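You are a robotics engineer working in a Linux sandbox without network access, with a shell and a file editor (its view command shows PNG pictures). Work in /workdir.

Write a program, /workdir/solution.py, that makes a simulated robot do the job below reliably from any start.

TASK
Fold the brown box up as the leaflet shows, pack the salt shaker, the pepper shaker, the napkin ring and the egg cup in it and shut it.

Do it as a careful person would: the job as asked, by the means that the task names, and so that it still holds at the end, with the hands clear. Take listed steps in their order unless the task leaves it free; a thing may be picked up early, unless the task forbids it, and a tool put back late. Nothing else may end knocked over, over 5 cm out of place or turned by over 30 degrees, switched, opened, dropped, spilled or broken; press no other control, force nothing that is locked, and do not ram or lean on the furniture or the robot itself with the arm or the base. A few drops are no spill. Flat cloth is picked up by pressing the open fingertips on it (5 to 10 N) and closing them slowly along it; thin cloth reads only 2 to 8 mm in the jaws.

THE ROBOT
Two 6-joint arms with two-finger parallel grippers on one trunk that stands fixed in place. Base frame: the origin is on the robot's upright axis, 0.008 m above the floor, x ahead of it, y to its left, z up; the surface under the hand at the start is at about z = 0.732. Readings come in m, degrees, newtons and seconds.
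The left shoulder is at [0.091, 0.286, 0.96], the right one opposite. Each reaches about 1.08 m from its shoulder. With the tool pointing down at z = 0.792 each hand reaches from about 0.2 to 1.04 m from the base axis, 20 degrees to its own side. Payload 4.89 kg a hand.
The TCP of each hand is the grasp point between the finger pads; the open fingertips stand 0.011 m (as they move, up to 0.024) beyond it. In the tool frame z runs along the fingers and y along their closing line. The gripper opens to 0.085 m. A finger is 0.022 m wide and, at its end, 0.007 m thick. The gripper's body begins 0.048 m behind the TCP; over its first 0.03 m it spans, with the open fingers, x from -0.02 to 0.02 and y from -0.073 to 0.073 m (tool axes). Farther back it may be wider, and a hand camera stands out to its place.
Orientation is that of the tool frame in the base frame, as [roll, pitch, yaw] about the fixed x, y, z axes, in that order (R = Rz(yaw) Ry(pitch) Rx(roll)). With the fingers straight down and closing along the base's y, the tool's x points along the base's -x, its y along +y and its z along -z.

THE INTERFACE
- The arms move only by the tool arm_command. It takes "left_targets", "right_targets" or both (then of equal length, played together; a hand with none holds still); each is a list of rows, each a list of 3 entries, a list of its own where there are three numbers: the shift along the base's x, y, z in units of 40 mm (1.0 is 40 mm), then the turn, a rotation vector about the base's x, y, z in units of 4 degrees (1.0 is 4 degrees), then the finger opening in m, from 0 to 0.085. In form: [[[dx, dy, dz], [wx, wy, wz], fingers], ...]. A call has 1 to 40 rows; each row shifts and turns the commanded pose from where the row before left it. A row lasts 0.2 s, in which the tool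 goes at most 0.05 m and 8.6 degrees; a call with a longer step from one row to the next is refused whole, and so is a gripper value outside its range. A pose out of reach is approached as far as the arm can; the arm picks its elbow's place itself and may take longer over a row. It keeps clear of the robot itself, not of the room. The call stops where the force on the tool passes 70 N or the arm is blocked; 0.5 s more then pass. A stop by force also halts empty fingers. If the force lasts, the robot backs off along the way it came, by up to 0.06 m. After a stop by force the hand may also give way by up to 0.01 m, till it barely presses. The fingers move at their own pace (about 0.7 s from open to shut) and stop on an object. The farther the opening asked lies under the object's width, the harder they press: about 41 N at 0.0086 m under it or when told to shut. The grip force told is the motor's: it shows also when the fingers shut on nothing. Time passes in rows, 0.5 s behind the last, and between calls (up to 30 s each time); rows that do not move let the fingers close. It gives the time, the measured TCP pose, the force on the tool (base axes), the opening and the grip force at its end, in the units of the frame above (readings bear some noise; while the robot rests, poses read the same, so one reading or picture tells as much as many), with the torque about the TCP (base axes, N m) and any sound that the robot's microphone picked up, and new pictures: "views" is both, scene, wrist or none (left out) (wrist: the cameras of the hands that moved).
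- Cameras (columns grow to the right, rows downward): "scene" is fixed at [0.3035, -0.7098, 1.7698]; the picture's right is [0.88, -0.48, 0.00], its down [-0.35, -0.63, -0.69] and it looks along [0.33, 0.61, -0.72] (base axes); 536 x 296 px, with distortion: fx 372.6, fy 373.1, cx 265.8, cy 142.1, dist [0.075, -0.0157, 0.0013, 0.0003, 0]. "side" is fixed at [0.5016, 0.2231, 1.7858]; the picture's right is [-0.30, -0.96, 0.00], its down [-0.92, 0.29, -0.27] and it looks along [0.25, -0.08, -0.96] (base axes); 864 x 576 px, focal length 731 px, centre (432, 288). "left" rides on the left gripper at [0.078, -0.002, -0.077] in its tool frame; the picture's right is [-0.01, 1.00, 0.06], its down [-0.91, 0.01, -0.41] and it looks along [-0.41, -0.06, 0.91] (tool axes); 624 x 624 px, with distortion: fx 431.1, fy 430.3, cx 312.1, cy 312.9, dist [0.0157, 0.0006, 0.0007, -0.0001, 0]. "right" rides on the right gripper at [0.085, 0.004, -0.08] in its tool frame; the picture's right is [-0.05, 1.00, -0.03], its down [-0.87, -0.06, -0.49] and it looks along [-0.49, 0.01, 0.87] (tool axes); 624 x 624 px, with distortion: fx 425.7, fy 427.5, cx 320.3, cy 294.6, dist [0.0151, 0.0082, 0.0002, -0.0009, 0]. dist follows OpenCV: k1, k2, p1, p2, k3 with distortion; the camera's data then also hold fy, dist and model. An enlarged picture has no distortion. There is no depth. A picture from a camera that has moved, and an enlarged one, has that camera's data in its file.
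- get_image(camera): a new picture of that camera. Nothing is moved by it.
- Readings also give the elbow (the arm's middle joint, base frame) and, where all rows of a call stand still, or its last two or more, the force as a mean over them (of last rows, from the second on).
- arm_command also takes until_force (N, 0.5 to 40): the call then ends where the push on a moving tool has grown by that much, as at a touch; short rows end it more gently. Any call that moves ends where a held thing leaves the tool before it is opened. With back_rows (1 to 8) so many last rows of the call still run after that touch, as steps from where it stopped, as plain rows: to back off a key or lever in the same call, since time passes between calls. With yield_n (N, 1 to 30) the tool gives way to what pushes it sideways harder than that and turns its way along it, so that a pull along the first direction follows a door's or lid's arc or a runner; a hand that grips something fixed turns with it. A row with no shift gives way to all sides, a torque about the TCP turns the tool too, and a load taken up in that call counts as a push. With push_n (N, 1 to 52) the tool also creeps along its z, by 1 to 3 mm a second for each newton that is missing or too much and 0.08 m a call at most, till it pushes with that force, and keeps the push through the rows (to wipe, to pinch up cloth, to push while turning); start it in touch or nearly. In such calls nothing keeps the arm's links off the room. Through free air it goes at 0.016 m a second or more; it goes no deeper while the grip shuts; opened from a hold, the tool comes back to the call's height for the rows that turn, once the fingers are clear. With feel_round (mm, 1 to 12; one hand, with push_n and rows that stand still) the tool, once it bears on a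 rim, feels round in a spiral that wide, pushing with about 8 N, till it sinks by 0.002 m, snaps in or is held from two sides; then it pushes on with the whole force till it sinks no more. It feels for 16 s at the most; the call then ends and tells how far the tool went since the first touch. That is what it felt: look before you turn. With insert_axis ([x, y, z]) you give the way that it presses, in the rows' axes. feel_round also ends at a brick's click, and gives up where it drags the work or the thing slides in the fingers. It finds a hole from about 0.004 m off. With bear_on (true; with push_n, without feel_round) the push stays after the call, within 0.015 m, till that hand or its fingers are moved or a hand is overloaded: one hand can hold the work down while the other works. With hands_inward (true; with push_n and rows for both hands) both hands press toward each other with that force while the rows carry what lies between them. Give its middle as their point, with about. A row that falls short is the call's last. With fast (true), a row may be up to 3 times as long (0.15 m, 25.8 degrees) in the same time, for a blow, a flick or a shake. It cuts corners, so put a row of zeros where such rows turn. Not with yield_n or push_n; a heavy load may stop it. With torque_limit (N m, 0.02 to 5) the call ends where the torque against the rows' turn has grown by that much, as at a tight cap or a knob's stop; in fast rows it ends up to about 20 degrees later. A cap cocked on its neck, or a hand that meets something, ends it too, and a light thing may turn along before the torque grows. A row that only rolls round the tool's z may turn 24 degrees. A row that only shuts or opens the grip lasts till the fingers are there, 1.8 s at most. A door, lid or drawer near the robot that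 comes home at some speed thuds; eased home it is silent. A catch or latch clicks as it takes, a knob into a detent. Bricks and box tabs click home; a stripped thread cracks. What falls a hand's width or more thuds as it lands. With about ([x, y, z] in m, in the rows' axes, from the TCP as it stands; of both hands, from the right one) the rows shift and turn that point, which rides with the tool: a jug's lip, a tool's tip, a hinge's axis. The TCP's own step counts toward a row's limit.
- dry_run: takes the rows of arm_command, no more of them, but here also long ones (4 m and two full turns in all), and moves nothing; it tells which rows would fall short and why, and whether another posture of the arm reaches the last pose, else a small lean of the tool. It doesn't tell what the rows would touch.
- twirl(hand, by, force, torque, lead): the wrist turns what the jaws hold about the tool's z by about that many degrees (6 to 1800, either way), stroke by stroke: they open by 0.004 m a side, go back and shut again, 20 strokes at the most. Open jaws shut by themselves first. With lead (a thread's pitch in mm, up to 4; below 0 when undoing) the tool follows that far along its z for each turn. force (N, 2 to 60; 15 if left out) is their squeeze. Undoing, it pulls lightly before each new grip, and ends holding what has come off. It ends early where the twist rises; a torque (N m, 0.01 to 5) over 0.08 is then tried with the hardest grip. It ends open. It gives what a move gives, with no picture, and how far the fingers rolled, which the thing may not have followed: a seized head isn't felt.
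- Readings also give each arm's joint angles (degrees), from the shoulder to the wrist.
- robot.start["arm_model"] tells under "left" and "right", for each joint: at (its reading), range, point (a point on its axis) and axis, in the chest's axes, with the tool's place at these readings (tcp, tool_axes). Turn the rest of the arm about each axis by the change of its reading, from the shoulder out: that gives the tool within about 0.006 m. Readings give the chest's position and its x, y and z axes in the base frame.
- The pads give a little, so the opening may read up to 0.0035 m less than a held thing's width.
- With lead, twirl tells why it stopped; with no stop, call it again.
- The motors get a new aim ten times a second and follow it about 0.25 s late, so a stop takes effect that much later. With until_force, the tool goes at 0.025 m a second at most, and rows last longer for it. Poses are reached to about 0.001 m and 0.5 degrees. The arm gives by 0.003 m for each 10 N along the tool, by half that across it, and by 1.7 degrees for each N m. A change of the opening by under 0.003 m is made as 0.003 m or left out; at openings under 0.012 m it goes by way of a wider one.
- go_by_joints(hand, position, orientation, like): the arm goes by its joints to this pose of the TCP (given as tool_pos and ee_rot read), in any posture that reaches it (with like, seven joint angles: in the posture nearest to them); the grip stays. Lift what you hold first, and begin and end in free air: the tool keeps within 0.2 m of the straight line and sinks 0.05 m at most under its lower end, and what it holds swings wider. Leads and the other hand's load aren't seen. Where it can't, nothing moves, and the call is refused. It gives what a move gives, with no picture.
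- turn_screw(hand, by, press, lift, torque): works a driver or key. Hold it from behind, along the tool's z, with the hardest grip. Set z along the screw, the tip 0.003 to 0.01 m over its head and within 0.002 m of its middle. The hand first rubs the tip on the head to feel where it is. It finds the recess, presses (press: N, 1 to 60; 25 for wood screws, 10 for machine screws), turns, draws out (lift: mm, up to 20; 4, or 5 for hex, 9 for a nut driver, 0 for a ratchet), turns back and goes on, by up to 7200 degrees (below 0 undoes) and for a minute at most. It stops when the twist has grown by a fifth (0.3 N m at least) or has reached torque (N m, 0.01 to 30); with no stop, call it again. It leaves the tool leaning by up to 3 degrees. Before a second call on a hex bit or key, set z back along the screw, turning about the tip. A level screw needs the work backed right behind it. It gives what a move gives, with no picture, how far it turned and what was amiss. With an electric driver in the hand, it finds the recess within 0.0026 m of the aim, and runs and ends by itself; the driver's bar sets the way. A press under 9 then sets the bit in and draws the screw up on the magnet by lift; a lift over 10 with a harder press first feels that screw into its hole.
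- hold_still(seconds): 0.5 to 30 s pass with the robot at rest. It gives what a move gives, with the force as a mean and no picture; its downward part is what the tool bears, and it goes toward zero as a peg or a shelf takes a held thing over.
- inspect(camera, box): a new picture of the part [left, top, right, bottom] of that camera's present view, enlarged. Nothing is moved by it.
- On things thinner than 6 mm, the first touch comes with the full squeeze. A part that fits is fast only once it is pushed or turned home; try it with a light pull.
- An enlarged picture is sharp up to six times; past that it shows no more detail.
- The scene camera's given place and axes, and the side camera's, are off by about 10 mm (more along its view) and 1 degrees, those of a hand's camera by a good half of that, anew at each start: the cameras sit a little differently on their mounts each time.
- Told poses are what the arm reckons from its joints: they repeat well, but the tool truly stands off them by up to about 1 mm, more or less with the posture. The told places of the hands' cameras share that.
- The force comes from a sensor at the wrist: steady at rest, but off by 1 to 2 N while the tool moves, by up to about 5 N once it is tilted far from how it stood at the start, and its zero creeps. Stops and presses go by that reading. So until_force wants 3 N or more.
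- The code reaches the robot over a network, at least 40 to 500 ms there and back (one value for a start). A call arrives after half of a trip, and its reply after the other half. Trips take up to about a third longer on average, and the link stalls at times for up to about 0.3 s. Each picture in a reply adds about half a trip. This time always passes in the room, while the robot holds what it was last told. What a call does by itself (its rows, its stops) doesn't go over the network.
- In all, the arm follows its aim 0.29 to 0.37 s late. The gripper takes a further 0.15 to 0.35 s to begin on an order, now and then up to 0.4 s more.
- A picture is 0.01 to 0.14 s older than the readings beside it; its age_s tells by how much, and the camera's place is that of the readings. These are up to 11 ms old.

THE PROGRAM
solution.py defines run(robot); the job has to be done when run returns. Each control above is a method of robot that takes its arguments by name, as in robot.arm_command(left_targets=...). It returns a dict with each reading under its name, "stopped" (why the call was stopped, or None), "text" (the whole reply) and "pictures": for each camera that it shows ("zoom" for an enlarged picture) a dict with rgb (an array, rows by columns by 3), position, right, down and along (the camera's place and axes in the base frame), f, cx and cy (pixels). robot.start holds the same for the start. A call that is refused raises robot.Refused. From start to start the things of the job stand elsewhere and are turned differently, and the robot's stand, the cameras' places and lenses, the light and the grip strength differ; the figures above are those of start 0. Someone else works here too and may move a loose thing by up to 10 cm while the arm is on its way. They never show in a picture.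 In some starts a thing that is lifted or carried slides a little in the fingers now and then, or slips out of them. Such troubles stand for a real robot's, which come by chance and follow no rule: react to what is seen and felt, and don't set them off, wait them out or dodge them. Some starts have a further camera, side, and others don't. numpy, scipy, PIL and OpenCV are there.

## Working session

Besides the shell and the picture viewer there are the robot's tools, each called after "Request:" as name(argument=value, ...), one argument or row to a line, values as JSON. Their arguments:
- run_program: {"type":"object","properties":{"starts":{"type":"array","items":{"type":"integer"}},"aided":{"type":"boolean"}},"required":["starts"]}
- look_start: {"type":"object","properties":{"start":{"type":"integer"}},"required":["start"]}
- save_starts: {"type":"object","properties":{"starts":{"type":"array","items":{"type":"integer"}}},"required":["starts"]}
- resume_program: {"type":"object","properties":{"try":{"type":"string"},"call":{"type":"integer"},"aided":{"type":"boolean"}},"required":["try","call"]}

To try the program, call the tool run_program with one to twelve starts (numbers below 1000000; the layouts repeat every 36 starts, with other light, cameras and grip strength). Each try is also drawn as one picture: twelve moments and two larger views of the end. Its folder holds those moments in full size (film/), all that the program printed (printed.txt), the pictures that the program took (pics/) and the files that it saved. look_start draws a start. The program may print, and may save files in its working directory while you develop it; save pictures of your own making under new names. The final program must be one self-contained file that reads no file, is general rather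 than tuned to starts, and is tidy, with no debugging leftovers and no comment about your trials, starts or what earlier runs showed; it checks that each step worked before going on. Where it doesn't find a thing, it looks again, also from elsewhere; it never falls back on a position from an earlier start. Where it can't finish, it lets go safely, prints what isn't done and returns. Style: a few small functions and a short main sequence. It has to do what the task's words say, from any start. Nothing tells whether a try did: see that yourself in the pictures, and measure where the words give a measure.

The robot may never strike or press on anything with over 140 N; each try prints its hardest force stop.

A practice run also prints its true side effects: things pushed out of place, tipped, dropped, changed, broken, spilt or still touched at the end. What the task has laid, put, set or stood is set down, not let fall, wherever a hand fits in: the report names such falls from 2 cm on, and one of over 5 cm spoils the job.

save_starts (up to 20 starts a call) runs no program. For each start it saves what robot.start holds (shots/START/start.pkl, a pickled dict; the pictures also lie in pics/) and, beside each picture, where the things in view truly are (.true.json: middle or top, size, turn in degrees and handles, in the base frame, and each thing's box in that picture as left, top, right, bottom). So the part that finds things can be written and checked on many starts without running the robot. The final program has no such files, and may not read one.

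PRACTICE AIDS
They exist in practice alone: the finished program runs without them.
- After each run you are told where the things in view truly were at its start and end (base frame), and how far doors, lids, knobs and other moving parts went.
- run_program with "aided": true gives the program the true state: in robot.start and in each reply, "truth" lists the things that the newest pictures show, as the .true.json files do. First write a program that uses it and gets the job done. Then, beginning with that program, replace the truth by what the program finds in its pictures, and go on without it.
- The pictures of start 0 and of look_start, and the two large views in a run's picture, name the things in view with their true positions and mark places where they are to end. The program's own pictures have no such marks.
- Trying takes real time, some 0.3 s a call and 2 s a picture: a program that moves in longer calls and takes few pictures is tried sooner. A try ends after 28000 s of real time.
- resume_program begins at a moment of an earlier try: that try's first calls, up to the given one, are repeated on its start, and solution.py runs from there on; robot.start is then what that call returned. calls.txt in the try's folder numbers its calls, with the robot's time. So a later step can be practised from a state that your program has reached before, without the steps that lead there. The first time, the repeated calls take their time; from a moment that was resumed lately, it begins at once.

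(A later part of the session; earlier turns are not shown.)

Request:
run_program(
  starts=[20016,20019,20022,20025,20028,20031,20034,20037,20040,20043,20046,20049],
)

```text
start 20016: the program ran to its end; ended at 868 s after 391 calls; force stops 0; side effects: none; picture: runs/047_start20016/film.png
truly, at the start (base frame, m): brown box middle [0.678, 0.05, 0.733], turned 131.0 degrees; salt shaker middle [0.945, 0.232, 0.752], turned 50.0 degrees; brown box inside top [0.677, 0.049, 0.735], turned 131.0 degrees; pepper shaker middle [1.005, 0.279, 0.752], turned -73.0 degrees; napkin ring middle [0.899, 0.373, 0.746], turned 93.0 degrees; egg cup middle [0.862, 0.454, 0.751], turned 172.0 degrees; brown box back wall middle [0.592, -0.024, 0.733], turned to -0.0 degrees (shut 90.0, open 0.0); brown box lid middle [0.51, -0.094, 0.733], turned to 0.0 degrees (shut 90.0, open 0.0); brown box left lid wing middle [0.577, -0.178, 0.733], turned to 0.0 degrees (shut 90.0, open 0.0); brown box left back ear middle [0.669, -0.113, 0.733], turned to 0.0 degrees (shut 90.0, open 0.0); brown box right lid wing middle [0.437, -0.014, 0.733], turned to 0.0 degrees (shut 90.0, open 0.0); brown box right back ear middle [0.516, 0.067, 0.733], turned to 0.0 degrees (shut 90.0, open 0.0); brown box lid flap middle [0.431, -0.161, 0.733], turned to 0.0 degrees (shut 90.0, open 0.0); brown box left side middle [0.755, -0.04, 0.733], turned to 0.0 degrees (shut 90.0, open 0.0); brown box right side middle [0.601, 0.14, 0.733], turned to 0.0 degrees (shut 90.0, open 0.0); brown box front wall middle [0.764, 0.124, 0.733], turned to -0.0 degrees (shut 90.0, open 0.0)
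truly, at the end (base frame, m): brown box middle [0.566, 0.003, 0.733], turned 87.0 degrees; salt shaker middle [0.59, 0.04, 0.755], turned 49.0 degrees; brown box inside top [0.564, 0.003, 0.735], turned 87.0 degrees; pepper shaker middle [0.585, -0.032, 0.755], turned -108.0 degrees; napkin ring middle [0.522, -0.03, 0.749], turned 163.0 degrees; egg cup middle [0.528, 0.041, 0.754], turned -149.0 degrees; brown box left lid wing middle [0.558, -0.081, 0.765], turned to 96.1 degrees (shut 90.0, open 0.0); brown box right lid wing middle [0.567, 0.088, 0.765], turned to 96.2 degrees (shut 90.0, open 0.0); brown box left side middle [0.561, -0.089, 0.76], turned to 89.4 degrees (shut 90.0, open 0.0); brown box right side middle [0.571, 0.094, 0.76], turned to 90.3 degrees (shut 90.0, open 0.0); brown box lid middle [0.559, 0.004, 0.786], turned to 93.0 degrees (shut 90.0, open 0.0); brown box right back ear middle [0.486, 0.07, 0.76], turned to 89.5 degrees (shut 90.0, open 0.0); brown box left back ear middle [0.479, -0.055, 0.76], turned to 89.6 degrees (shut 90.0, open 0.0); brown box wall top middle [0.649, -0.001, 0.787], turned to 79.3 degrees (shut 90.0, open 0.0); brown box left front ear middle [0.646, -0.064, 0.76], turned to 89.6 degrees (shut 90.0, open 0.0); brown box back wall middle [0.478, 0.008, 0.76], turned to 87.7 degrees (shut 90.0, open 0.0)
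truly, parts that move: brown box back wall turns from 90 (shut) to 0 (open) degrees: -0 at the start, -0.7 to 90.5 on the way, 87.7 at the end; brown box lid turns from 90 (shut) to 0 (open) degrees: 0 at the start, -1.2 to 93 on the way, 93 at the end; brown box left lid wing turns from 90 (shut) to 0 (open) degrees: 0 at the start, 0 to 161.6 on the way, 96.1 at the end; brown box left back ear turns from 90 (shut) to 0 (open) degrees: 0 at the start, -31.1 to 144.3 on the way, 89.6 at the end; brown box right lid wing turns from 90 (shut) to 0 (open) degrees: 0 at the start, 0 to 161.5 on the way, 96.2 at the end; brown box right back ear turns from 90 (shut) to 0 (open) degrees: 0 at the start, -34.9 to 147.6 on the way, 89.5 at the end; brown box lid flap turns from 90 (shut) to 0 (open) degrees: 0 at the start, 0 to 102.2 on the way, 86.8 at the end; brown box left side turns from 90 (shut) to 0 (open) degrees: 0 at the start, 0 to 147.6 on the way, 89.4 at the end

start 20019: the program ran to its end; ended at 835 s after 389 calls; force stops 0; side effects: none; picture: runs/047_start20019/film.png
truly, at the start (base frame, m): brown box middle [0.624, 0.024, 0.748], turned 130.0 degrees; salt shaker middle [0.733, 0.345, 0.765], turned -14.0 degrees; brown box inside top [0.623, 0.023, 0.749], turned 130.0 degrees; pepper shaker middle [0.852, 0.4, 0.765], turned -165.0 degrees; napkin ring middle [0.844, 0.276, 0.761], turned -54.0 degrees; egg cup middle [0.727, 0.28, 0.766], turned 86.0 degrees; brown box left back ear middle [0.614, -0.139, 0.748], turned to 0.0 degrees (shut 90.0, open 0.0); brown box back wall middle [0.537, -0.049, 0.748], turned to -0.0 degrees (shut 90.0, open 0.0); brown box left lid wing middle [0.521, -0.203, 0.748],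 turned to 0.0 degrees (shut 90.0, open 0.0); brown box lid middle [0.455, -0.118, 0.748], turned to 0.0 degrees (shut 90.0, open 0.0); brown box left side middle [0.7, -0.066, 0.748], turned to 0.0 degrees (shut 90.0, open 0.0); brown box right back ear middle [0.462, 0.042, 0.748], turned to 0.0 degrees (shut 90.0, open 0.0); brown box right lid wing middle [0.383, -0.038, 0.748], turned to 0.0 degrees (shut 90.0, open 0.0); brown box lid flap middle [0.375, -0.185, 0.748], turned to 0.0 degrees (shut 90.0, open 0.0); brown box right side middle [0.548, 0.115, 0.748], turned to 0.0 degrees (shut 90.0, open 0.0); brown box left front ear middle [0.786, 0.006, 0.748], turned to -0.0 degrees (shut 90.0, open 0.0)
truly, at the end (base frame, m): brown box middle [0.569, 0.003, 0.748], turned 87.0 degrees; salt shaker middle [0.589, -0.034, 0.768], turned -19.0 degrees; brown box inside top [0.568, 0.003, 0.749], turned 87.0 degrees; pepper shaker middle [0.593, 0.037, 0.768], turned -171.0 degrees; napkin ring middle [0.527, -0.031, 0.764], turned -24.0 degrees; egg cup middle [0.53, 0.042, 0.769], turned 85.0 degrees; brown box left lid wing middle [0.562, -0.082, 0.78], turned to 94.0 degrees (shut 90.0, open 0.0); brown box right lid wing middle [0.57, 0.088, 0.78], turned to 95.6 degrees (shut 90.0, open 0.0); brown box left side middle [0.565, -0.089, 0.775], turned to 89.3 degrees (shut 90.0, open 0.0); brown box right side middle [0.574, 0.094, 0.775], turned to 90.0 degrees (shut 90.0, open 0.0); brown box lid middle [0.562, 0.003, 0.801], turned to 92.6 degrees (shut 90.0, open 0.0); brown box right back ear middle [0.489, 0.069, 0.774], turned to 89.5 degrees (shut 90.0, open 0.0); brown box left back ear middle [0.483, -0.055, 0.775], turned to 89.7 degrees (shut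 90.0, open 0.0); brown box back wall middle [0.482, 0.007, 0.775], turned to 87.6 degrees (shut 90.0, open 0.0); brown box wall top middle [0.653, -0.001, 0.802], turned to 80.0 degrees (shut 90.0, open 0.0); brown box left front ear middle [0.65, -0.063, 0.775], turned to 89.6 degrees (shut 90.0, open 0.0)
truly, parts that move: brown box left back ear turns from 90 (shut) to 0 (open) degrees: 0 at the start, -34.1 to 145 on the way, 89.7 at the end; brown box back wall turns from 90 (shut) to 0 (open) degrees: -0 at the start, -1.6 to 90.5 on the way, 87.6 at the end; brown box left lid wing turns from 90 (shut) to 0 (open) degrees: 0 at the start, 0 to 158.7 on the way, 94 at the end; brown box lid turns from 90 (shut) to 0 (open) degrees: 0 at the start, -1.8 to 92.6 on the way, 92.6 at the end; brown box left side turns from 90 (shut) to 0 (open) degrees: 0 at the start, 0 to 148.2 on the way, 89.3 at the end; brown box right back ear turns from 90 (shut) to 0 (open) degrees: 0 at the start, -37.8 to 145.6 on the way, 89.5 at the end; brown box right lid wing turns from 90 (shut) to 0 (open) degrees: 0 at the start, 0 to 160.9 on the way, 95.6 at the end; brown box lid flap turns from 90 (shut) to 0 (open) degrees: 0 at the start, 0 to 101.6 on the way, 87.1 at the end

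start 20022: the program ran to its end; ended at 929 s after 408 calls; force stops 0; side effects: none; picture: runs/047_start20022/film.png
truly, at the start (base frame, m): brown box middle [0.791, -0.065, 0.749], turned 171.0 degrees; salt shaker middle [0.906, 0.216, 0.768], turned -48.0 degrees; brown box inside top [0.791, -0.067, 0.751], turned 171.0 degrees; pepper shaker middle [0.695, 0.27, 0.768], turned -36.0 degrees; napkin ring middle [0.847, 0.303, 0.762], turned 51.0 degrees; egg cup middle [0.693, 0.192, 0.768], turned -101.0 degrees; brown box right back ear middle [0.657, -0.158, 0.749], turned to 0.0 degrees (shut 90.0, open 0.0); brown box right side middle [0.675, -0.047, 0.749], turned to 0.0 degrees (shut 90.0, open 0.0); brown box right lid wing middle [0.65, -0.271, 0.749], turned to 0.0 degrees (shut 90.0, open 0.0); brown box right front ear middle [0.692, 0.064, 0.749], turned to -0.0 degrees (shut 90.0, open 0.0); brown box back wall middle [0.774, -0.177, 0.749], turned to -0.0 degrees (shut 90.0, open 0.0); brown box lid middle [0.757, -0.284, 0.749], turned to 0.0 degrees (shut 90.0, open 0.0)
truly, at the end (base frame, m): brown box middle [0.551, -0.027, 0.749], turned 87.0 degrees; salt shaker middle [0.569, -0.063, 0.771], turned -7.0 degrees; brown box inside top [0.549, -0.027, 0.751], turned 87.0 degrees; pepper shaker middle [0.573, 0.005, 0.771], turned -31.0 degrees; napkin ring middle [0.511, 0.012, 0.765], turned 76.0 degrees; egg cup middle [0.506, -0.06, 0.771], turned -101.0 degrees; brown box left lid wing middle [0.543, -0.112, 0.781], turned to 95.2 degrees (shut 90.0, open 0.0); brown box right lid wing middle [0.552, 0.058, 0.781], turned to 95.6 degrees (shut 90.0, open 0.0); brown box left side middle [0.546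, -0.119, 0.776], turned to 89.3 degrees (shut 90.0, open 0.0); brown box right side middle [0.556, 0.064, 0.776], turned to 90.2 degrees (shut 90.0, open 0.0); brown box right back ear middle [0.471, 0.04, 0.775], turned to 89.5 degrees (shut 90.0, open 0.0); brown box lid middle [0.544, -0.027, 0.802], turned to 92.6 degrees (shut 90.0, open 0.0); brown box left back ear middle [0.465, -0.085, 0.776], turned to 89.7 degrees (shut 90.0, open 0.0); brown box back wall middle [0.464, -0.022, 0.776], turned to 87.7 degrees (shut 90.0, open 0.0); brown box left front ear middle [0.631, -0.094, 0.776], turned to 89.6 degrees (shut 90.0, open 0.0); brown box wall top middle [0.634, -0.031, 0.803], turned to 79.0 degrees (shut 90.0, open 0.0)
truly, parts that move: brown box right back ear turns from 90 (shut) to 0 (open) degrees: 0 at the start, -43.1 to 146.6 on the way, 89.5 at the end; brown box right side turns from 90 (shut) to 0 (open) degrees: 0 at the start, 0 to 150.4 on the way, 90.2 at the end; brown box right lid wing turns from 90 (shut) to 0 (open) degrees: 0 at the start, 0 to 160.8 on the way, 95.6 at the end; brown box right front ear turns from 90 (shut) to 0 (open) degrees: -0 at the start, -43.1 to 143.7 on the way, 89.6 at the end; brown box back wall turns from 90 (shut) to 0 (open) degrees: -0 at the start, -1.7 to 90.5 on the way, 87.7 at the end; brown box lid turns from 90 (shut) to 0 (open) degrees: 0 at the start, -1.7 to 92.6 on the way, 92.6 at the end; brown box inner wall turns from 90 (shut) to 0 (open) degrees: -0 at the start, -0 to 124.4 on the way, 100.1 at the end; brown box wall top turns from 90 (shut) to 0 (open) degrees: -0 at the start, -0 to 80.5 on the way, 79 at the end

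start 20025: the program ran to its end; ended at 815 s after 385 calls; force stops 0; side effects: none; picture: runs/047_start20025/film.png
truly, at the start (base frame, m): brown box middle [0.61, 0.053, 0.748], turned 149.0 degrees; salt shaker middle [0.474, 0.343, 0.767], turned -99.0 degrees; brown box inside top [0.609, 0.052, 0.75], turned 149.0 degrees; pepper shaker middle [0.706, 0.452, 0.767], turned 112.0 degrees; napkin ring middle [0.592, 0.304, 0.761], turned 31.0 degrees; egg cup middle [0.665, 0.333, 0.768], turned 60.0 degrees; brown box back wall middle [0.551, -0.044, 0.748], turned to -0.0 degrees (shut 90.0, open 0.0); brown box left back ear middle [0.653, -0.104, 0.748], turned to 0.0 degrees (shut 90.0, open 0.0); brown box right back ear middle [0.45, 0.017, 0.748], turned to 0.0 degrees (shut 90.0, open 0.0); brown box lid middle [0.496, -0.137, 0.748], turned to 0.0 degrees (shut 90.0, open 0.0); brown box left side middle [0.711, -0.008, 0.748], turned to 0.0 degrees (shut 90.0, open 0.0); brown box right side middle [0.508, 0.114, 0.748], turned to 0.0 degrees (shut 90.0, open 0.0); brown box left lid wing middle [0.586, -0.195, 0.748], turned to 0.0 degrees (shut 90.0, open 0.0); brown box right lid wing middle [0.402, -0.084, 0.748], turned to 0.0 degrees (shut 90.0, open 0.0); brown box front wall middle [0.668, 0.15, 0.748], turned to -0.0 degrees (shut 90.0, open 0.0); brown box lid flap middle [0.442, -0.225, 0.748], turned to 0.0 degrees (shut 90.0, open 0.0)
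truly, at the end (base frame, m): brown box middle [0.538, 0.002, 0.748], turned 87.0 degrees; salt shaker middle [0.556, -0.035, 0.77], turned -59.0 degrees; brown box inside top [0.536, 0.002, 0.75], turned 87.0 degrees; pepper shaker middle [0.5, 0.039, 0.77], turned 131.0 degrees; napkin ring middle [0.561, 0.036, 0.764], turned -19.0 degrees; egg cup middle [0.491, -0.033, 0.771], turned 93.0 degrees; brown box left lid wing middle [0.529, -0.083, 0.78], turned to 95.3 degrees (shut 90.0, open 0.0); brown box right lid wing middle [0.539, 0.087, 0.78], turned to 96.3 degrees (shut 90.0, open 0.0); brown box left side middle [0.533, -0.09, 0.775], turned to 89.3 degrees (shut 90.0, open 0.0); brown box right side middle [0.544, 0.093, 0.775], turned to 90.5 degrees (shut 90.0, open 0.0); brown box lid middle [0.531, 0.003, 0.801], turned to 92.7 degrees (shut 90.0, open 0.0); brown box right back ear middle [0.458, 0.069, 0.775], turned to 89.5 degrees (shut 90.0, open 0.0); brown box left back ear middle [0.451, -0.055, 0.775], turned to 89.7 degrees (shut 90.0, open 0.0); brown box back wall middle [0.451, 0.007, 0.775], turned to 87.7 degrees (shut 90.0, open 0.0); brown box left front ear middle [0.618, -0.065, 0.775], turned to 89.6 degrees (shut 90.0, open 0.0); brown box wall top middle [0.622, -0.003, 0.802], turned to 78.9 degrees (shut 90.0, open 0.0)
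truly, parts that move: brown box back wall turns from 90 (shut) to 0 (open) degrees: -0 at the start, -0.6 to 90.5 on the way, 87.7 at the end; brown box left back ear turns from 90 (shut) to 0 (open) degrees: 0 at the start, -28.8 to 145.1 on the way, 89.7 at the end; brown box right back ear turns from 90 (shut) to 0 (open) degrees: 0 at the start, -45.6 to 146.9 on the way, 89.5 at the end; brown box lid turns from 90 (shut) to 0 (open) degrees: 0 at the start, -1.6 to 92.7 on the way, 92.7 at the end; brown box left side turns from 90 (shut) to 0 (open) degrees: 0 at the start, 0 to 147.1 on the way, 89.3 at the end; brown box right side turns from 90 (shut) to 0 (open) degrees: 0 at the start, 0 to 151 on the way, 90.5 at the end; brown box left lid wing turns from 90 (shut) to 0 (open) degrees: 0 at the start, 0 to 160.7 on the way, 95.3 at the end; brown box right lid wing turns from 90 (shut) to 0 (open) degrees: 0 at the start, 0 to 161.8 on the way, 96.3 at the end

start 20028: the program ran to its end; ended at 849 s after 399 calls; force stops 0; side effects: none; picture: runs/047_start20028/film.png
truly, at the start (base frame, m): brown box middle [0.643, 0.268, 0.734], turned 82.0 degrees; salt shaker middle [0.886, 0.399, 0.752], turned 173.0 degrees; brown box inside top [0.642, 0.269, 0.735], turned 82.0 degrees; pepper shaker middle [0.48, 0.486, 0.752], turned 95.0 degrees; napkin ring middle [0.747, 0.481, 0.747], turned 11.0 degrees; egg cup middle [0.657, 0.507, 0.752], turned -58.0 degrees; brown box left back ear middle [0.516, 0.167, 0.734], turned to 0.0 degrees (shut 90.0, open 0.0); brown box left lid wing middle [0.406, 0.193, 0.734], turned to 0.0 degrees (shut 90.0, open 0.0); brown box right lid wing middle [0.436, 0.406, 0.734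], turned to 0.0 degrees (shut 90.0, open 0.0); brown box lid flap middle [0.322, 0.313, 0.734], turned to -0.0 degrees (shut 90.0, open 0.0); brown box left side middle [0.627, 0.151, 0.734], turned to 0.0 degrees (shut 90.0, open 0.0); brown box lid middle [0.424, 0.299, 0.734], turned to 0.0 degrees (shut 90.0, open 0.0); brown box back wall middle [0.531, 0.284, 0.734], turned to -0.0 degrees (shut 90.0, open 0.0); brown box right back ear middle [0.548, 0.401, 0.734], turned to 0.0 degrees (shut 90.0, open 0.0); brown box left front ear middle [0.739, 0.136, 0.734], turned to -0.0 degrees (shut 90.0, open 0.0); brown box front wall middle [0.756, 0.253, 0.734], turned to -0.0 degrees (shut 90.0, open 0.0)
truly, at the end (base frame, m): brown box middle [0.562, 0.0, 0.734], turned 87.0 degrees; salt shaker middle [0.58, -0.035, 0.755], turned 153.0 degrees; brown box inside top [0.56, 0.0, 0.735], turned 87.0 degrees; pepper shaker middle [0.586, 0.036, 0.755], turned 136.0 degrees; napkin ring middle [0.517, -0.031, 0.75], turned 40.0 degrees; egg cup middle [0.523, 0.037, 0.755], turned -50.0 degrees; brown box left lid wing middle [0.553, -0.084, 0.765], turned to 95.6 degrees (shut 90.0, open 0.0); brown box right lid wing middle [0.563, 0.085, 0.765], turned to 96.2 degrees (shut 90.0, open 0.0); brown box left side middle [0.557, -0.091, 0.76], turned to 89.5 degrees (shut 90.0, open 0.0); brown box right side middle [0.567, 0.092, 0.76], turned to 89.9 degrees (shut 90.0, open 0.0); brown box right back ear middle [0.482, 0.067, 0.76], turned to 89.5 degrees (shut 90.0, open 0.0); brown box lid middle [0.555, 0.001, 0.785], turned to 93.4 degrees (shut 90.0, open 0.0); brown box left back ear middle [0.475, -0.057, 0.761], turned to 89.7 degrees (shut 90.0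, open 0.0); brown box left front ear middle [0.642, -0.067, 0.761], turned to 89.6 degrees (shut 90.0, open 0.0); brown box wall top middle [0.645, -0.004, 0.788], turned to 78.6 degrees (shut 90.0, open 0.0); brown box back wall middle [0.474, 0.005, 0.76], turned to 87.7 degrees (shut 90.0, open 0.0)
truly, parts that move: brown box left back ear turns from 90 (shut) to 0 (open) degrees: 0 at the start, -36.3 to 146 on the way, 89.7 at the end; brown box left lid wing turns from 90 (shut) to 0 (open) degrees: 0 at the start, 0 to 160.8 on the way, 95.6 at the end; brown box right lid wing turns from 90 (shut) to 0 (open) degrees: 0 at the start, 0 to 161.5 on the way, 96.2 at the end; brown box lid flap turns from 90 (shut) to 0 (open) degrees: -0 at the start, -0 to 102.6 on the way, 86.4 at the end; brown box left side turns from 90 (shut) to 0 (open) degrees: 0 at the start, 0 to 148.7 on the way, 89.5 at the end; brown box lid turns from 90 (shut) to 0 (open) degrees: 0 at the start, -1.1 to 93.4 on the way, 93.4 at the end; brown box back wall turns from 90 (shut) to 0 (open) degrees: -0 at the start, -0.8 to 90.5 on the way, 87.7 at the end; brown box right back ear turns from 90 (shut) to 0 (open) degrees: 0 at the start, -45 to 146.3 on the way, 89.5 at the end

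start 20031: the program ran to its end; ended at 790 s after 387 calls; force stops 0; side effects: none; picture: runs/047_start20031/film.png
truly, at the start (base frame, m): brown box middle [0.63, 0.132, 0.739], turned 138.0 degrees; salt shaker middle [0.572, 0.329, 0.757], turned 169.0 degrees; brown box inside top [0.628, 0.131, 0.741], turned 138.0 degrees; pepper shaker middle [0.564, 0.424, 0.757], turned 114.0 degrees; napkin ring middle [0.671, 0.454, 0.752], turned 76.0 degrees; egg cup middle [0.792, 0.341, 0.756], turned 43.0 degrees; brown box back wall middle [0.554, 0.048, 0.739], turned to -0.0 degrees (shut 90.0, open 0.0); brown box lid middle [0.482, -0.033, 0.739], turned to 0.0 degrees (shut 90.0, open 0.0); brown box left back ear middle [0.643, -0.03, 0.739], turned to 0.0 degrees (shut 90.0, open 0.0); brown box left lid wing middle [0.56, -0.107, 0.739], turned to 0.0 degrees (shut 90.0, open 0.0); brown box right lid wing middle [0.4, 0.036, 0.739], turned to 0.0 degrees (shut 90.0, open 0.0); brown box lid flap middle [0.413, -0.11, 0.739], turned to 0.0 degrees (shut 90.0, open 0.0); brown box left side middle [0.718, 0.053, 0.739], turned to 0.0 degrees (shut 90.0, open 0.0); brown box right back ear middle [0.467, 0.127, 0.739], turned to 0.0 degrees (shut 90.0, open 0.0); brown box right side middle [0.541, 0.211, 0.739], turned to 0.0 degrees (shut 90.0, open 0.0); brown box right front ear middle [0.617, 0.295, 0.739], turned to -0.0 degrees (shut 90.0, open 0.0)
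truly, at the end (base frame, m): brown box middle [0.574, 0.005, 0.739], turned 87.0 degrees; salt shaker middle [0.594, -0.031, 0.76], turned -151.0 degrees; brown box inside top [0.573, 0.005, 0.741], turned 87.0 degrees; pepper shaker middle [0.537, 0.042, 0.76], turned 129.0 degrees; napkin ring middle [0.608, 0.05, 0.755], turned 21.0 degrees; egg cup middle [0.534, -0.027, 0.759], turned 72.0 degrees; brown box left lid wing middle [0.566, -0.08, 0.771], turned to 94.9 degrees (shut 90.0, open 0.0); brown box right lid wing middle [0.575, 0.09, 0.771], turned to 95.4 degrees (shut 90.0, open 0.0); brown box left side middle [0.57, -0.087, 0.766], turned to 89.3 degrees (shut 90.0, open 0.0); brown box right side middle [0.579, 0.097, 0.766], turned to 89.9 degrees (shut 90.0, open 0.0); brown box right back ear middle [0.494, 0.071, 0.766], turned to 89.5 degrees (shut 90.0, open 0.0); brown box lid middle [0.567, 0.005, 0.792], turned to 92.7 degrees (shut 90.0, open 0.0); brown box left back ear middle [0.488, -0.053, 0.766], turned to 89.7 degrees (shut 90.0, open 0.0); brown box back wall middle [0.487, 0.009, 0.766], turned to 87.7 degrees (shut 90.0, open 0.0); brown box left front ear middle [0.655, -0.061, 0.766], turned to 89.6 degrees (shut 90.0, open 0.0); brown box wall top middle [0.658, 0.001, 0.793], turned to 78.8 degrees (shut 90.0, open 0.0)
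truly, parts that move: brown box back wall turns from 90 (shut) to 0 (open) degrees: -0 at the start, -0.5 to 90.5 on the way, 87.7 at the end; brown box lid turns from 90 (shut) to 0 (open) degrees: 0 at the start, -1.7 to 92.7 on the way, 92.7 at the end; brown box left back ear turns from 90 (shut) to 0 (open) degrees: 0 at the start, -33.3 to 144.8 on the way, 89.7 at the end; brown box left lid wing turns from 90 (shut) to 0 (open) degrees: 0 at the start, 0 to 159.8 on the way, 94.9 at the end; brown box right lid wing turns from 90 (shut) to 0 (open) degrees: 0 at the start, 0 to 160.4 on the way, 95.4 at the end; brown box lid flap turns from 90 (shut) to 0 (open) degrees: 0 at the start, 0 to 102.2 on the way, 87.1 at the end; brown box left side turns from 90 (shut) to 0 (open) degrees: 0 at the start, 0 to 148 on the way, 89.3 at the end; brown box right back ear turns from 90 (shut) to 0 (open) degrees: 0 at the start, -43.5 to 145.5 on the way, 89.5 at the end

start 20034: the program ran to its end; ended at 964 s after 393 calls; force stops 0; side effects: none; picture: runs/047_start20034/film.png
truly, at the start (base frame, m): brown box middle [0.741, -0.06, 0.742], turned 130.0 degrees; salt shaker middle [0.882, 0.211, 0.76], turned 167.0 degrees; brown box inside top [0.74, -0.061, 0.744], turned 130.0 degrees; pepper shaker middle [1.031, 0.194, 0.76], turned 56.0 degrees; napkin ring middle [0.958, 0.106, 0.756], turned 100.0 degrees; egg cup middle [0.741, 0.25, 0.762], turned -104.0 degrees; brown box lid middle [0.571, -0.202, 0.742], turned to 0.0 degrees (shut 90.0, open 0.0); brown box right lid wing middle [0.5, -0.121, 0.742], turned to 0.0 degrees (shut 90.0, open 0.0); brown box lid flap middle [0.492, -0.268, 0.742], turned to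 0.0 degrees (shut 90.0, open 0.0); brown box back wall middle [0.654, -0.132, 0.742], turned to -0.0 degrees (shut 90.0, open 0.0); brown box right back ear middle [0.579, -0.041, 0.742], turned to 0.0 degrees (shut 90.0, open 0.0); brown box left lid wing middle [0.638, -0.286, 0.742], turned to 0.0 degrees (shut 90.0, open 0.0); brown box left back ear middle [0.73, -0.223, 0.742], turned to 0.0 degrees (shut 90.0, open 0.0); brown box right side middle [0.666, 0.031, 0.742], turned to 0.0 degrees (shut 90.0, open 0.0); brown box left side middle [0.817, -0.151, 0.742], turned to 0.0 degrees (shut 90.0, open 0.0); brown box right front ear middle [0.752, 0.103, 0.742], turned to -0.0 degrees (shut 90.0, open 0.0)
truly, at the end (base frame, m): brown box middle [0.569, -0.04, 0.742], turned 87.0 degrees; salt shaker middle [0.593, -0.005, 0.763], turned 152.0 degrees; brown box inside top [0.567, -0.04, 0.744], turned 87.0 degrees; pepper shaker middle [0.533, -0.002, 0.763], turned -174.0 degrees; napkin ring middle [0.59, -0.078, 0.759], turned 84.0 degrees; egg cup middle [0.535, -0.076, 0.765], turned -112.0 degrees; brown box left lid wing middle [0.561, -0.125, 0.774], turned to 95.1 degrees (shut 90.0, open 0.0); brown box right lid wing middle [0.569, 0.045, 0.774], turned to 95.9 degrees (shut 90.0, open 0.0); brown box left side middle [0.564, -0.131, 0.769], turned to 89.4 degrees (shut 90.0, open 0.0); brown box right side middle [0.573, 0.052, 0.769], turned to 89.9 degrees (shut 90.0, open 0.0); brown box lid middle [0.562, -0.039, 0.795], turned to 92.8 degrees (shut 90.0, open 0.0); brown box right back ear middle [0.488, 0.027, 0.769], turned to 89.5 degrees (shut 90.0, open 0.0); brown box left back ear middle [0.482, -0.098, 0.769], turned to 89.6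 degrees (shut 90.0, open 0.0); brown box left front ear middle [0.649, -0.106, 0.769], turned to 89.6 degrees (shut 90.0, open 0.0); brown box wall top middle [0.652, -0.044, 0.796], turned to 81.5 degrees (shut 90.0, open 0.0); brown box back wall middle [0.481, -0.035, 0.769], turned to 87.7 degrees (shut 90.0, open 0.0)
truly, parts that move: brown box lid turns from 90 (shut) to 0 (open) degrees: 0 at the start, -1.7 to 92.8 on the way, 92.8 at the end; brown box right lid wing turns from 90 (shut) to 0 (open) degrees: 0 at the start, 0 to 161.7 on the way, 95.9 at the end; brown box lid flap turns from 90 (shut) to 0 (open) degrees: 0 at the start, 0 to 100.6 on the way, 87 at the end; brown box back wall turns from 90 (shut) to 0 (open) degrees: -0 at the start, -1.1 to 90.5 on the way, 87.7 at the end; brown box right back ear turns from 90 (shut) to 0 (open) degrees: 0 at the start, -35.6 to 149.9 on the way, 89.5 at the end; brown box left lid wing turns from 90 (shut) to 0 (open) degrees: 0 at the start, 0 to 160.2 on the way, 95.1 at the end; brown box left back ear turns from 90 (shut) to 0 (open) degrees: 0 at the start, -38.3 to 145.8 on the way, 89.6 at the end; brown box right side turns from 90 (shut) to 0 (open) degrees: 0 at the start, 0 to 148.6 on the way, 89.9 at the end

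start 20037: the program ran to its end; ended at 948 s after 431 calls; force stops 0; side effects: none; picture: runs/047_start20037/film.png
truly, at the start (base frame, m): brown box middle [0.599, 0.188, 0.734], turned -128.0 degrees; salt shaker middle [0.623, 0.465, 0.754], turned 22.0 degrees; brown box inside top [0.6, 0.187, 0.736], turned -128.0 degrees; pepper shaker middle [0.912, 0.434, 0.754], turned -87.0 degrees; napkin ring middle [0.761, 0.539, 0.747], turned 179.0 degrees; egg cup middle [0.768, 0.467, 0.752], turned 148.0 degrees; brown box right side middle [0.526, 0.095, 0.734], turned to 0.0 degrees (shut 90.0, open 0.0); brown box right back ear middle [0.614, 0.026, 0.734], turned to 0.0 degrees (shut 90.0, open 0.0); brown box back wall middle [0.688, 0.118, 0.734], turned to -0.0 degrees (shut 90.0, open 0.0); brown box right front ear middle [0.438, 0.165, 0.734], turned to -0.0 degrees (shut 90.0, open 0.0); brown box front wall middle [0.51, 0.258, 0.734], turned to -0.0 degrees (shut 90.0, open 0.0); brown box right lid wing middle [0.709, -0.036, 0.734], turned to 0.0 degrees (shut 90.0, open 0.0); brown box wall top middle [0.487, 0.277, 0.734], turned to -0.0 degrees (shut 90.0, open 0.0); brown box lid middle [0.773, 0.051, 0.734], turned to 0.0 degrees (shut 90.0, open 0.0); brown box inner wall middle [0.464, 0.295, 0.734], turned to -0.0 degrees (shut 90.0, open 0.0); brown box left side middle [0.672, 0.281, 0.734], turned to 0.0 degrees (shut 90.0, open 0.0)
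truly, at the end (base frame, m): brown box middle [0.565, 0.002, 0.734], turned 88.0 degrees; salt shaker middle [0.588, 0.038, 0.757], turned -39.0 degrees; pepper shaker middle [0.528, 0.038, 0.757], turned -55.0 degrees; napkin ring middle [0.585, -0.031, 0.75], turned 4.0 degrees; egg cup middle [0.525, -0.03, 0.755], turned -147.0 degrees; brown box left lid wing middle [0.558, -0.083, 0.766], turned to 95.5 degrees (shut 90.0, open 0.0); brown box right lid wing middle [0.564, 0.086, 0.766], turned to 96.3 degrees (shut 90.0, open 0.0); brown box left side middle [0.561, -0.09, 0.761], turned to 89.3 degrees (shut 90.0, open 0.0); brown box right side middle [0.568, 0.093, 0.761], turned to 89.9 degrees (shut 90.0, open 0.0); brown box right back ear middle [0.484, 0.067, 0.761], turned to 89.5 degrees (shut 90.0, open 0.0); brown box lid middle [0.558, 0.002, 0.787], turned to 92.7 degrees (shut 90.0, open 0.0); brown box left back ear middle [0.479, -0.058, 0.761], turned to 89.6 degrees (shut 90.0, open 0.0); brown box back wall middle [0.477, 0.005, 0.761], turned to 87.7 degrees (shut 90.0, open 0.0); brown box left front ear middle [0.646, -0.064, 0.761], turned to 89.6 degrees (shut 90.0, open 0.0); brown box wall top middle [0.648, -0.002, 0.788], turned to 80.6 degrees (shut 90.0, open 0.0); brown box right front ear middle [0.65, 0.061, 0.761], turned to 89.6 degrees (shut 90.0, open 0.0)
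truly, parts that move: brown box right side turns from 90 (shut) to 0 (open) degrees: 0 at the start, 0 to 150.2 on the way, 89.9 at the end; brown box right back ear turns from 90 (shut) to 0 (open) degrees: 0 at the start, -42.3 to 149.5 on the way, 89.5 at the end; brown box back wall turns from 90 (shut) to 0 (open) degrees: -0 at the start, -1.6 to 90.5 on the way, 87.7 at the end; brown box right front ear turns from 90 (shut) to 0 (open) degrees: -0 at the start, -42.4 to 144.2 on the way, 89.6 at the end; brown box front wall turns from 90 (shut) to 0 (open) degrees: -0 at the start, -0 to 90.5 on the way, 89.5 at the end; brown box right lid wing turns from 90 (shut) to 0 (open) degrees: 0 at the start, 0 to 162.1 on the way, 96.3 at the end; brown box wall top turns from 90 (shut) to 0 (open) degrees: -0 at the start, -0.1 to 82.2 on the way, 80.6 at the end; brown box lid turns from 90 (shut) to 0 (open) degrees: 0 at the start, -1.8 to 92.7 on the way, 92.7 at the end

start 20040: the program ran to its end; ended at 849 s after 388 calls; force stops 0; side effects: none; picture: runs/047_start20040/film.png
truly, at the start (base frame, m): brown box middle [0.683, 0.053, 0.739], turned 128.0 degrees; salt shaker middle [0.946, 0.293, 0.757], turned -71.0 degrees; brown box inside top [0.682, 0.052, 0.741], turned 128.0 degrees; pepper shaker middle [0.71, 0.431, 0.757], turned 94.0 degrees; napkin ring middle [0.863, 0.3, 0.753], turned 5.0 degrees; egg cup middle [0.911, 0.167, 0.756], turned 109.0 degrees; brown box lid middle [0.51, -0.084, 0.739], turned to 0.0 degrees (shut 90.0, open 0.0); brown box back wall middle [0.594, -0.017, 0.739], turned to -0.0 degrees (shut 90.0, open 0.0); brown box left lid wing middle [0.574, -0.17, 0.739], turned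 to 0.0 degrees (shut 90.0, open 0.0); brown box left back ear middle [0.668, -0.109, 0.739], turned to 0.0 degrees (shut 90.0, open 0.0); brown box right lid wing middle [0.44, -0.002, 0.739], turned to 0.0 degrees (shut 90.0, open 0.0); brown box lid flap middle [0.429, -0.148, 0.739], turned to 0.0 degrees (shut 90.0, open 0.0); brown box right back ear middle [0.522, 0.076, 0.739], turned to 0.0 degrees (shut 90.0, open 0.0); brown box right front ear middle [0.698, 0.216, 0.739], turned to -0.0 degrees (shut 90.0, open 0.0); brown box right side middle [0.61, 0.146, 0.739], turned to 0.0 degrees (shut 90.0, open 0.0); brown box left side middle [0.757, -0.039, 0.739], turned to 0.0 degrees (shut 90.0, open 0.0)
truly, at the end (base frame, m): brown box middle [0.57, 0.004, 0.739], turned 87.0 degrees; salt shaker middle [0.59, -0.031, 0.76], turned -65.0 degrees; brown box inside top [0.568, 0.005, 0.741], turned 87.0 degrees; pepper shaker middle [0.593, 0.038, 0.76], turned 64.0 degrees; napkin ring middle [0.528, -0.029, 0.756], turned 30.0 degrees; egg cup middle [0.533, 0.04, 0.759], turned 109.0 degrees; brown box left lid wing middle [0.562, -0.08, 0.77], turned to 95.2 degrees (shut 90.0, open 0.0); brown box left side middle [0.565, -0.087, 0.766], turned to 89.4 degrees (shut 90.0, open 0.0); brown box right lid wing middle [0.57, 0.09, 0.77], turned to 95.3 degrees (shut 90.0, open 0.0); brown box right side middle [0.575, 0.096, 0.766], turned to 90.3 degrees (shut 90.0, open 0.0); brown box lid middle [0.563, 0.005, 0.791], turned to 93.3 degrees (shut 90.0, open 0.0); brown box right back ear middle [0.49, 0.071, 0.765], turned to 89.5 degrees (shut 90.0, open 0.0); brown box left back ear middle [0.484, -0.054, 0.766], turned to 89.6 degrees (shut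 90.0, open 0.0); brown box left front ear middle [0.65, -0.062, 0.766], turned to 89.6 degrees (shut 90.0, open 0.0); brown box wall top middle [0.653, 0.0, 0.793], turned to 78.9 degrees (shut 90.0, open 0.0); brown box back wall middle [0.482, 0.009, 0.766], turned to 87.7 degrees (shut 90.0, open 0.0)
truly, parts that move: brown box lid turns from 90 (shut) to 0 (open) degrees: 0 at the start, -1.2 to 93.3 on the way, 93.3 at the end; brown box back wall turns from 90 (shut) to 0 (open) degrees: -0 at the start, -0.9 to 90.5 on the way, 87.7 at the end; brown box left lid wing turns from 90 (shut) to 0 (open) degrees: 0 at the start, 0 to 160.1 on the way, 95.2 at the end; brown box left back ear turns from 90 (shut) to 0 (open) degrees: 0 at the start, -37.8 to 145.6 on the way, 89.6 at the end; brown box right lid wing turns from 90 (shut) to 0 (open) degrees: 0 at the start, 0 to 160.5 on the way, 95.3 at the end; brown box lid flap turns from 90 (shut) to 0 (open) degrees: 0 at the start, 0 to 101.4 on the way, 86.5 at the end; brown box right back ear turns from 90 (shut) to 0 (open) degrees: 0 at the start, -28.5 to 147.9 on the way, 89.5 at the end; brown box right front ear turns from 90 (shut) to 0 (open) degrees: -0 at the start, -28.5 to 144.1 on the way, 89.6 at the end

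start 20043: the program ran to its end; ended at 818 s after 388 calls; force stops 0; side effects: none; picture: runs/047_start20043/film.png
truly, at the start (base frame, m): brown box middle [0.699, 0.036, 0.742], turned 107.0 degrees; salt shaker middle [0.775, 0.515, 0.762], turned -61.0 degrees; brown box inside top [0.697, 0.035, 0.744], turned 107.0 degrees; pepper shaker middle [0.686, 0.347, 0.762], turned -118.0 degrees; napkin ring middle [0.915, 0.405, 0.756], turned 62.0 degrees; egg cup middle [0.705, 0.401, 0.759], turned 90.0 degrees; brown box back wall middle [0.59, 0.003, 0.742], turned to -0.0 degrees (shut 90.0, open 0.0); brown box lid middle [0.487, -0.029, 0.742], turned to 0.0 degrees (shut 90.0, open 0.0); brown box left back ear middle [0.625, -0.11, 0.742], turned to 0.0 degrees (shut 90.0, open 0.0); brown box left lid wing middle [0.515, -0.133, 0.742], turned to 0.0 degrees (shut 90.0, open 0.0); brown box right back ear middle [0.557, 0.116, 0.742], turned to 0.0 degrees (shut 90.0, open 0.0); brown box right lid wing middle [0.452, 0.073, 0.742], turned to 0.0 degrees (shut 90.0, open 0.0); brown box lid flap middle [0.388, -0.059, 0.742], turned to 0.0 degrees (shut 90.0, open 0.0); brown box left side middle [0.733, -0.077, 0.742], turned to 0.0 degrees (shut 90.0, open 0.0); brown box right side middle [0.664, 0.149, 0.742], turned to 0.0 degrees (shut 90.0, open 0.0); brown box front wall middle [0.807, 0.069, 0.742], turned to -0.0 degrees (shut 90.0, open 0.0)
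truly, at the end (base frame, m): brown box middle [0.564, 0.003, 0.742], turned 87.0 degrees; salt shaker middle [0.526, 0.041, 0.765], turned -32.0 degrees; brown box inside top [0.563, 0.003, 0.744], turned 87.0 degrees; pepper shaker middle [0.585, -0.032, 0.765], turned -123.0 degrees; napkin ring middle [0.589, 0.036, 0.759], turned 12.0 degrees; egg cup middle [0.525, -0.031, 0.762], turned 90.0 degrees; brown box left lid wing middle [0.556, -0.082, 0.774], turned to 96.3 degrees (shut 90.0, open 0.0); brown box right lid wing middle [0.565, 0.088, 0.774], turned to 95.3 degrees (shut 90.0, open 0.0); brown box left side middle [0.56, -0.089, 0.769], turned to 89.9 degrees (shut 90.0, open 0.0); brown box right side middle [0.569, 0.094, 0.769], turned to 90.0 degrees (shut 90.0, open 0.0); brown box right back ear middle [0.484, 0.069, 0.769], turned to 89.5 degrees (shut 90.0, open 0.0); brown box lid middle [0.557, 0.003, 0.794], turned to 93.3 degrees (shut 90.0, open 0.0); brown box left back ear middle [0.478, -0.055, 0.769], turned to 89.5 degrees (shut 90.0, open 0.0); brown box left front ear middle [0.644, -0.064, 0.769], turned to 89.6 degrees (shut 90.0, open 0.0); brown box back wall middle [0.477, 0.007, 0.769], turned to 87.7 degrees (shut 90.0, open 0.0); brown box wall top middle [0.648, -0.002, 0.795], turned to 93.4 degrees (shut 90.0, open 0.0)
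truly, parts that move: brown box back wall turns from 90 (shut) to 0 (open) degrees: -0 at the start, -1.1 to 90.5 on the way, 87.7 at the end; brown box lid turns from 90 (shut) to 0 (open) degrees: 0 at the start, -1.9 to 93.3 on the way, 93.3 at the end; brown box left back ear turns from 90 (shut) to 0 (open) degrees: 0 at the start, -43.1 to 147.5 on the way, 89.5 at the end; brown box left lid wing turns from 90 (shut) to 0 (open) degrees: 0 at the start, 0 to 161.8 on the way, 96.3 at the end; brown box right back ear turns from 90 (shut) to 0 (open) degrees: 0 at the start, -29.3 to 148.2 on the way, 89.5 at the end; brown box right lid wing turns from 90 (shut) to 0 (open) degrees: 0 at the start, 0 to 160.1 on the way, 95.3 at the end; brown box lid flap turns from 90 (shut) to 0 (open) degrees: 0 at the start, 0 to 102.8 on the way, 86.5 at the end; brown box left side turns from 90 (shut) to 0 (open) degrees: 0 at the start, 0 to 150.4 on the way, 89.9 at the end

start 20046: the program ran to its end; ended at 871 s after 397 calls; force stops 0; side effects: none; picture: runs/047_start20046/film.png
truly, at the start (base frame, m): brown box middle [0.8, -0.104, 0.74], turned 165.0 degrees; salt shaker middle [0.939, 0.167, 0.76], turned -116.0 degrees; brown box inside top [0.799, -0.105, 0.742], turned 165.0 degrees; pepper shaker middle [0.866, 0.284, 0.76], turned -157.0 degrees; napkin ring middle [1.041, 0.118, 0.753], turned 62.0 degrees; egg cup middle [0.68, 0.21, 0.76], turned -93.0 degrees; brown box right lid wing middle [0.639, -0.294, 0.74], turned to 0.0 degrees (shut 90.0, open 0.0); brown box right back ear middle [0.657, -0.183, 0.74], turned to 0.0 degrees (shut 90.0, open 0.0); brown box lid middle [0.744, -0.318, 0.74], turned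 to 0.0 degrees (shut 90.0, open 0.0); brown box right side middle [0.685, -0.074, 0.74], turned to 0.0 degrees (shut 90.0, open 0.0); brown box back wall middle [0.771, -0.213, 0.74], turned to -0.0 degrees (shut 90.0, open 0.0); brown box lid flap middle [0.718, -0.418, 0.74], turned to 0.0 degrees (shut 90.0, open 0.0); brown box right front ear middle [0.714, 0.035, 0.74], turned to -0.0 degrees (shut 90.0, open 0.0); brown box left lid wing middle [0.847, -0.348, 0.74], turned to 0.0 degrees (shut 90.0, open 0.0); brown box left back ear middle [0.886, -0.242, 0.74], turned to 0.0 degrees (shut 90.0, open 0.0); brown box front wall middle [0.828, 0.006, 0.74], turned to -0.0 degrees (shut 90.0, open 0.0)
truly, at the end (base frame, m): brown box middle [0.585, -0.038, 0.74], turned 87.0 degrees; salt shaker middle [0.603, -0.073, 0.763], turned -122.0 degrees; brown box inside top [0.583, -0.038, 0.742], turned 87.0 degrees; pepper shaker middle [0.546, 0.0, 0.763], turned -128.0 degrees; napkin ring middle [0.538, -0.078, 0.756], turned -49.0 degrees; egg cup middle [0.607, -0.003, 0.763], turned -94.0 degrees; brown box left lid wing middle [0.576, -0.123, 0.772], turned to 95.4 degrees (shut 90.0, open 0.0); brown box right lid wing middle [0.585, 0.046, 0.772], turned to 96.1 degrees (shut 90.0, open 0.0); brown box left side middle [0.58, -0.13, 0.767], turned to 89.4 degrees (shut 90.0, open 0.0); brown box right side middle [0.59, 0.053, 0.767], turned to 90.1 degrees (shut 90.0, open 0.0); brown box lid middle [0.577, -0.038, 0.792], turned to 93.2 degrees (shut 90.0, open 0.0); brown box right back ear middle [0.505, 0.028, 0.767], turned to 89.5 degrees (shut 90.0, open 0.0); brown box left back ear middle [0.498, -0.096, 0.767], turned to 89.6 degrees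 (shut 90.0, open 0.0); brown box wall top middle [0.668, -0.043, 0.794], turned to 78.6 degrees (shut 90.0, open 0.0); brown box left front ear middle [0.664, -0.105, 0.767], turned to 89.6 degrees (shut 90.0, open 0.0); brown box back wall middle [0.497, -0.034, 0.767], turned to 87.7 degrees (shut 90.0, open 0.0)
truly, parts that move: brown box right lid wing turns from 90 (shut) to 0 (open) degrees: 0 at the start, 0 to 161.5 on the way, 96.1 at the end; brown box right back ear turns from 90 (shut) to 0 (open) degrees: 0 at the start, -34.4 to 147.8 on the way, 89.5 at the end; brown box lid turns from 90 (shut) to 0 (open) degrees: 0 at the start, -1.9 to 93.2 on the way, 93.2 at the end; brown box right side turns from 90 (shut) to 0 (open) degrees: 0 at the start, 0 to 148.3 on the way, 90.1 at the end; brown box back wall turns from 90 (shut) to 0 (open) degrees: -0 at the start, -1.2 to 90.5 on the way, 87.7 at the end; brown box lid flap turns from 90 (shut) to 0 (open) degrees: 0 at the start, 0 to 102.2 on the way, 86.6 at the end; brown box right front ear turns from 90 (shut) to 0 (open) degrees: -0 at the start, -34.5 to 143.5 on the way, 89.6 at the end; brown box left lid wing turns from 90 (shut) to 0 (open) degrees: 0 at the start, 0 to 160.7 on the way, 95.4 at the end

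start 20049: the program ran to its end; ended at 843 s after 389 calls; force stops 0; side effects: none; picture: runs/047_start20049/film.png
truly, at the start (base frame, m): brown box middle [0.663, -0.038, 0.735], turned 146.0 degrees; salt shaker middle [0.698, 0.286, 0.754], turned -14.0 degrees; brown box inside top [0.663, -0.04, 0.736], turned 146.0 degrees; pepper shaker middle [0.617, 0.36, 0.754], turned 43.0 degrees; napkin ring middle [0.811, 0.317, 0.747], turned -162.0 degrees; egg cup middle [0.775, 0.203, 0.754], turned 161.0 degrees; brown box back wall middle [0.601, -0.133, 0.735], turned to -0.0 degrees (shut 90.0, open 0.0); brown box right back ear middle [0.503, -0.067, 0.735], turned to 0.0 degrees (shut 90.0, open 0.0); brown box lid middle [0.541, -0.223, 0.735], turned to 0.0 degrees (shut 90.0, open 0.0); brown box right side middle [0.565, 0.027, 0.735], turned to 0.0 degrees (shut 90.0, open 0.0); brown box left back ear middle [0.7, -0.197, 0.735], turned to 0.0 degrees (shut 90.0, open 0.0); brown box right lid wing middle [0.45, -0.166, 0.735], turned to 0.0 degrees (shut 90.0, open 0.0); brown box left side middle [0.762, -0.103, 0.735], turned to 0.0 degrees (shut 90.0, open 0.0); brown box left lid wing middle [0.629, -0.285, 0.735], turned to 0.0 degrees (shut 90.0, open 0.0); brown box front wall middle [0.726, 0.056, 0.735], turned to -0.0 degrees (shut 90.0, open 0.0); brown box right front ear middle [0.627, 0.121, 0.735], turned to -0.0 degrees (shut 90.0, open 0.0)
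truly, at the end (base frame, m): brown box middle [0.568, -0.007, 0.735], turned 87.0 degrees; salt shaker middle [0.589, -0.043, 0.757], turned 27.0 degrees; brown box inside top [0.567, -0.007, 0.736], turned 87.0 degrees; pepper shaker middle [0.592, 0.028, 0.757], turned 67.0 degrees; napkin ring middle [0.525, -0.04, 0.75], turned -113.0 degrees; egg cup middle [0.53, 0.031, 0.757], turned 160.0 degrees; brown box left lid wing middle [0.56, -0.092, 0.766], turned to 95.4 degrees (shut 90.0, open 0.0); brown box right lid wing middle [0.569, 0.078, 0.766], turned to 96.6 degrees (shut 90.0, open 0.0); brown box left side middle [0.563, -0.099, 0.761], turned to 89.4 degrees (shut 90.0, open 0.0); brown box right side middle [0.573, 0.085, 0.761], turned to 89.9 degrees (shut 90.0, open 0.0); brown box right back ear middle [0.488, 0.06, 0.761], turned to 89.5 degrees (shut 90.0, open 0.0); brown box lid middle [0.561, -0.006, 0.787], turned to 93.1 degrees (shut 90.0, open 0.0); brown box left back ear middle [0.482, -0.065, 0.762], turned to 89.7 degrees (shut 90.0, open 0.0); brown box left front ear middle [0.648, -0.074, 0.762], turned to 89.6 degrees (shut 90.0, open 0.0); brown box wall top middle [0.652, -0.011, 0.789], turned to 78.7 degrees (shut 90.0, open 0.0); brown box back wall middle [0.481, -0.002, 0.761], turned to 87.7 degrees (shut 90.0, open 0.0)
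truly, parts that move: brown box back wall turns from 90 (shut) to 0 (open) degrees: -0 at the start, -1 to 90.5 on the way, 87.7 at the end; brown box right back ear turns from 90 (shut) to 0 (open) degrees: 0 at the start, -44 to 148.9 on the way, 89.5 at the end; brown box lid turns from 90 (shut) to 0 (open) degrees: 0 at the start, -1.7 to 93.1 on the way, 93.1 at the end; brown box right side turns from 90 (shut) to 0 (open) degrees: 0 at the start, 0 to 150.6 on the way, 89.9 at the end; brown box left back ear turns from 90 (shut) to 0 (open) degrees: 0 at the start, -33.3 to 144 on the way, 89.7 at the end; brown box right lid wing turns from 90 (shut) to 0 (open) degrees: 0 at the start, 0 to 162.3 on the way, 96.6 at the end; brown box left side turns from 90 (shut) to 0 (open) degrees: 0 at the start, 0 to 148.1 on the way, 89.4 at the end; brown box left lid wing turns from 90 (shut) to 0 (open) degrees: 0 at the start, 0 to 160.5 on the way, 95.4 at the end
```

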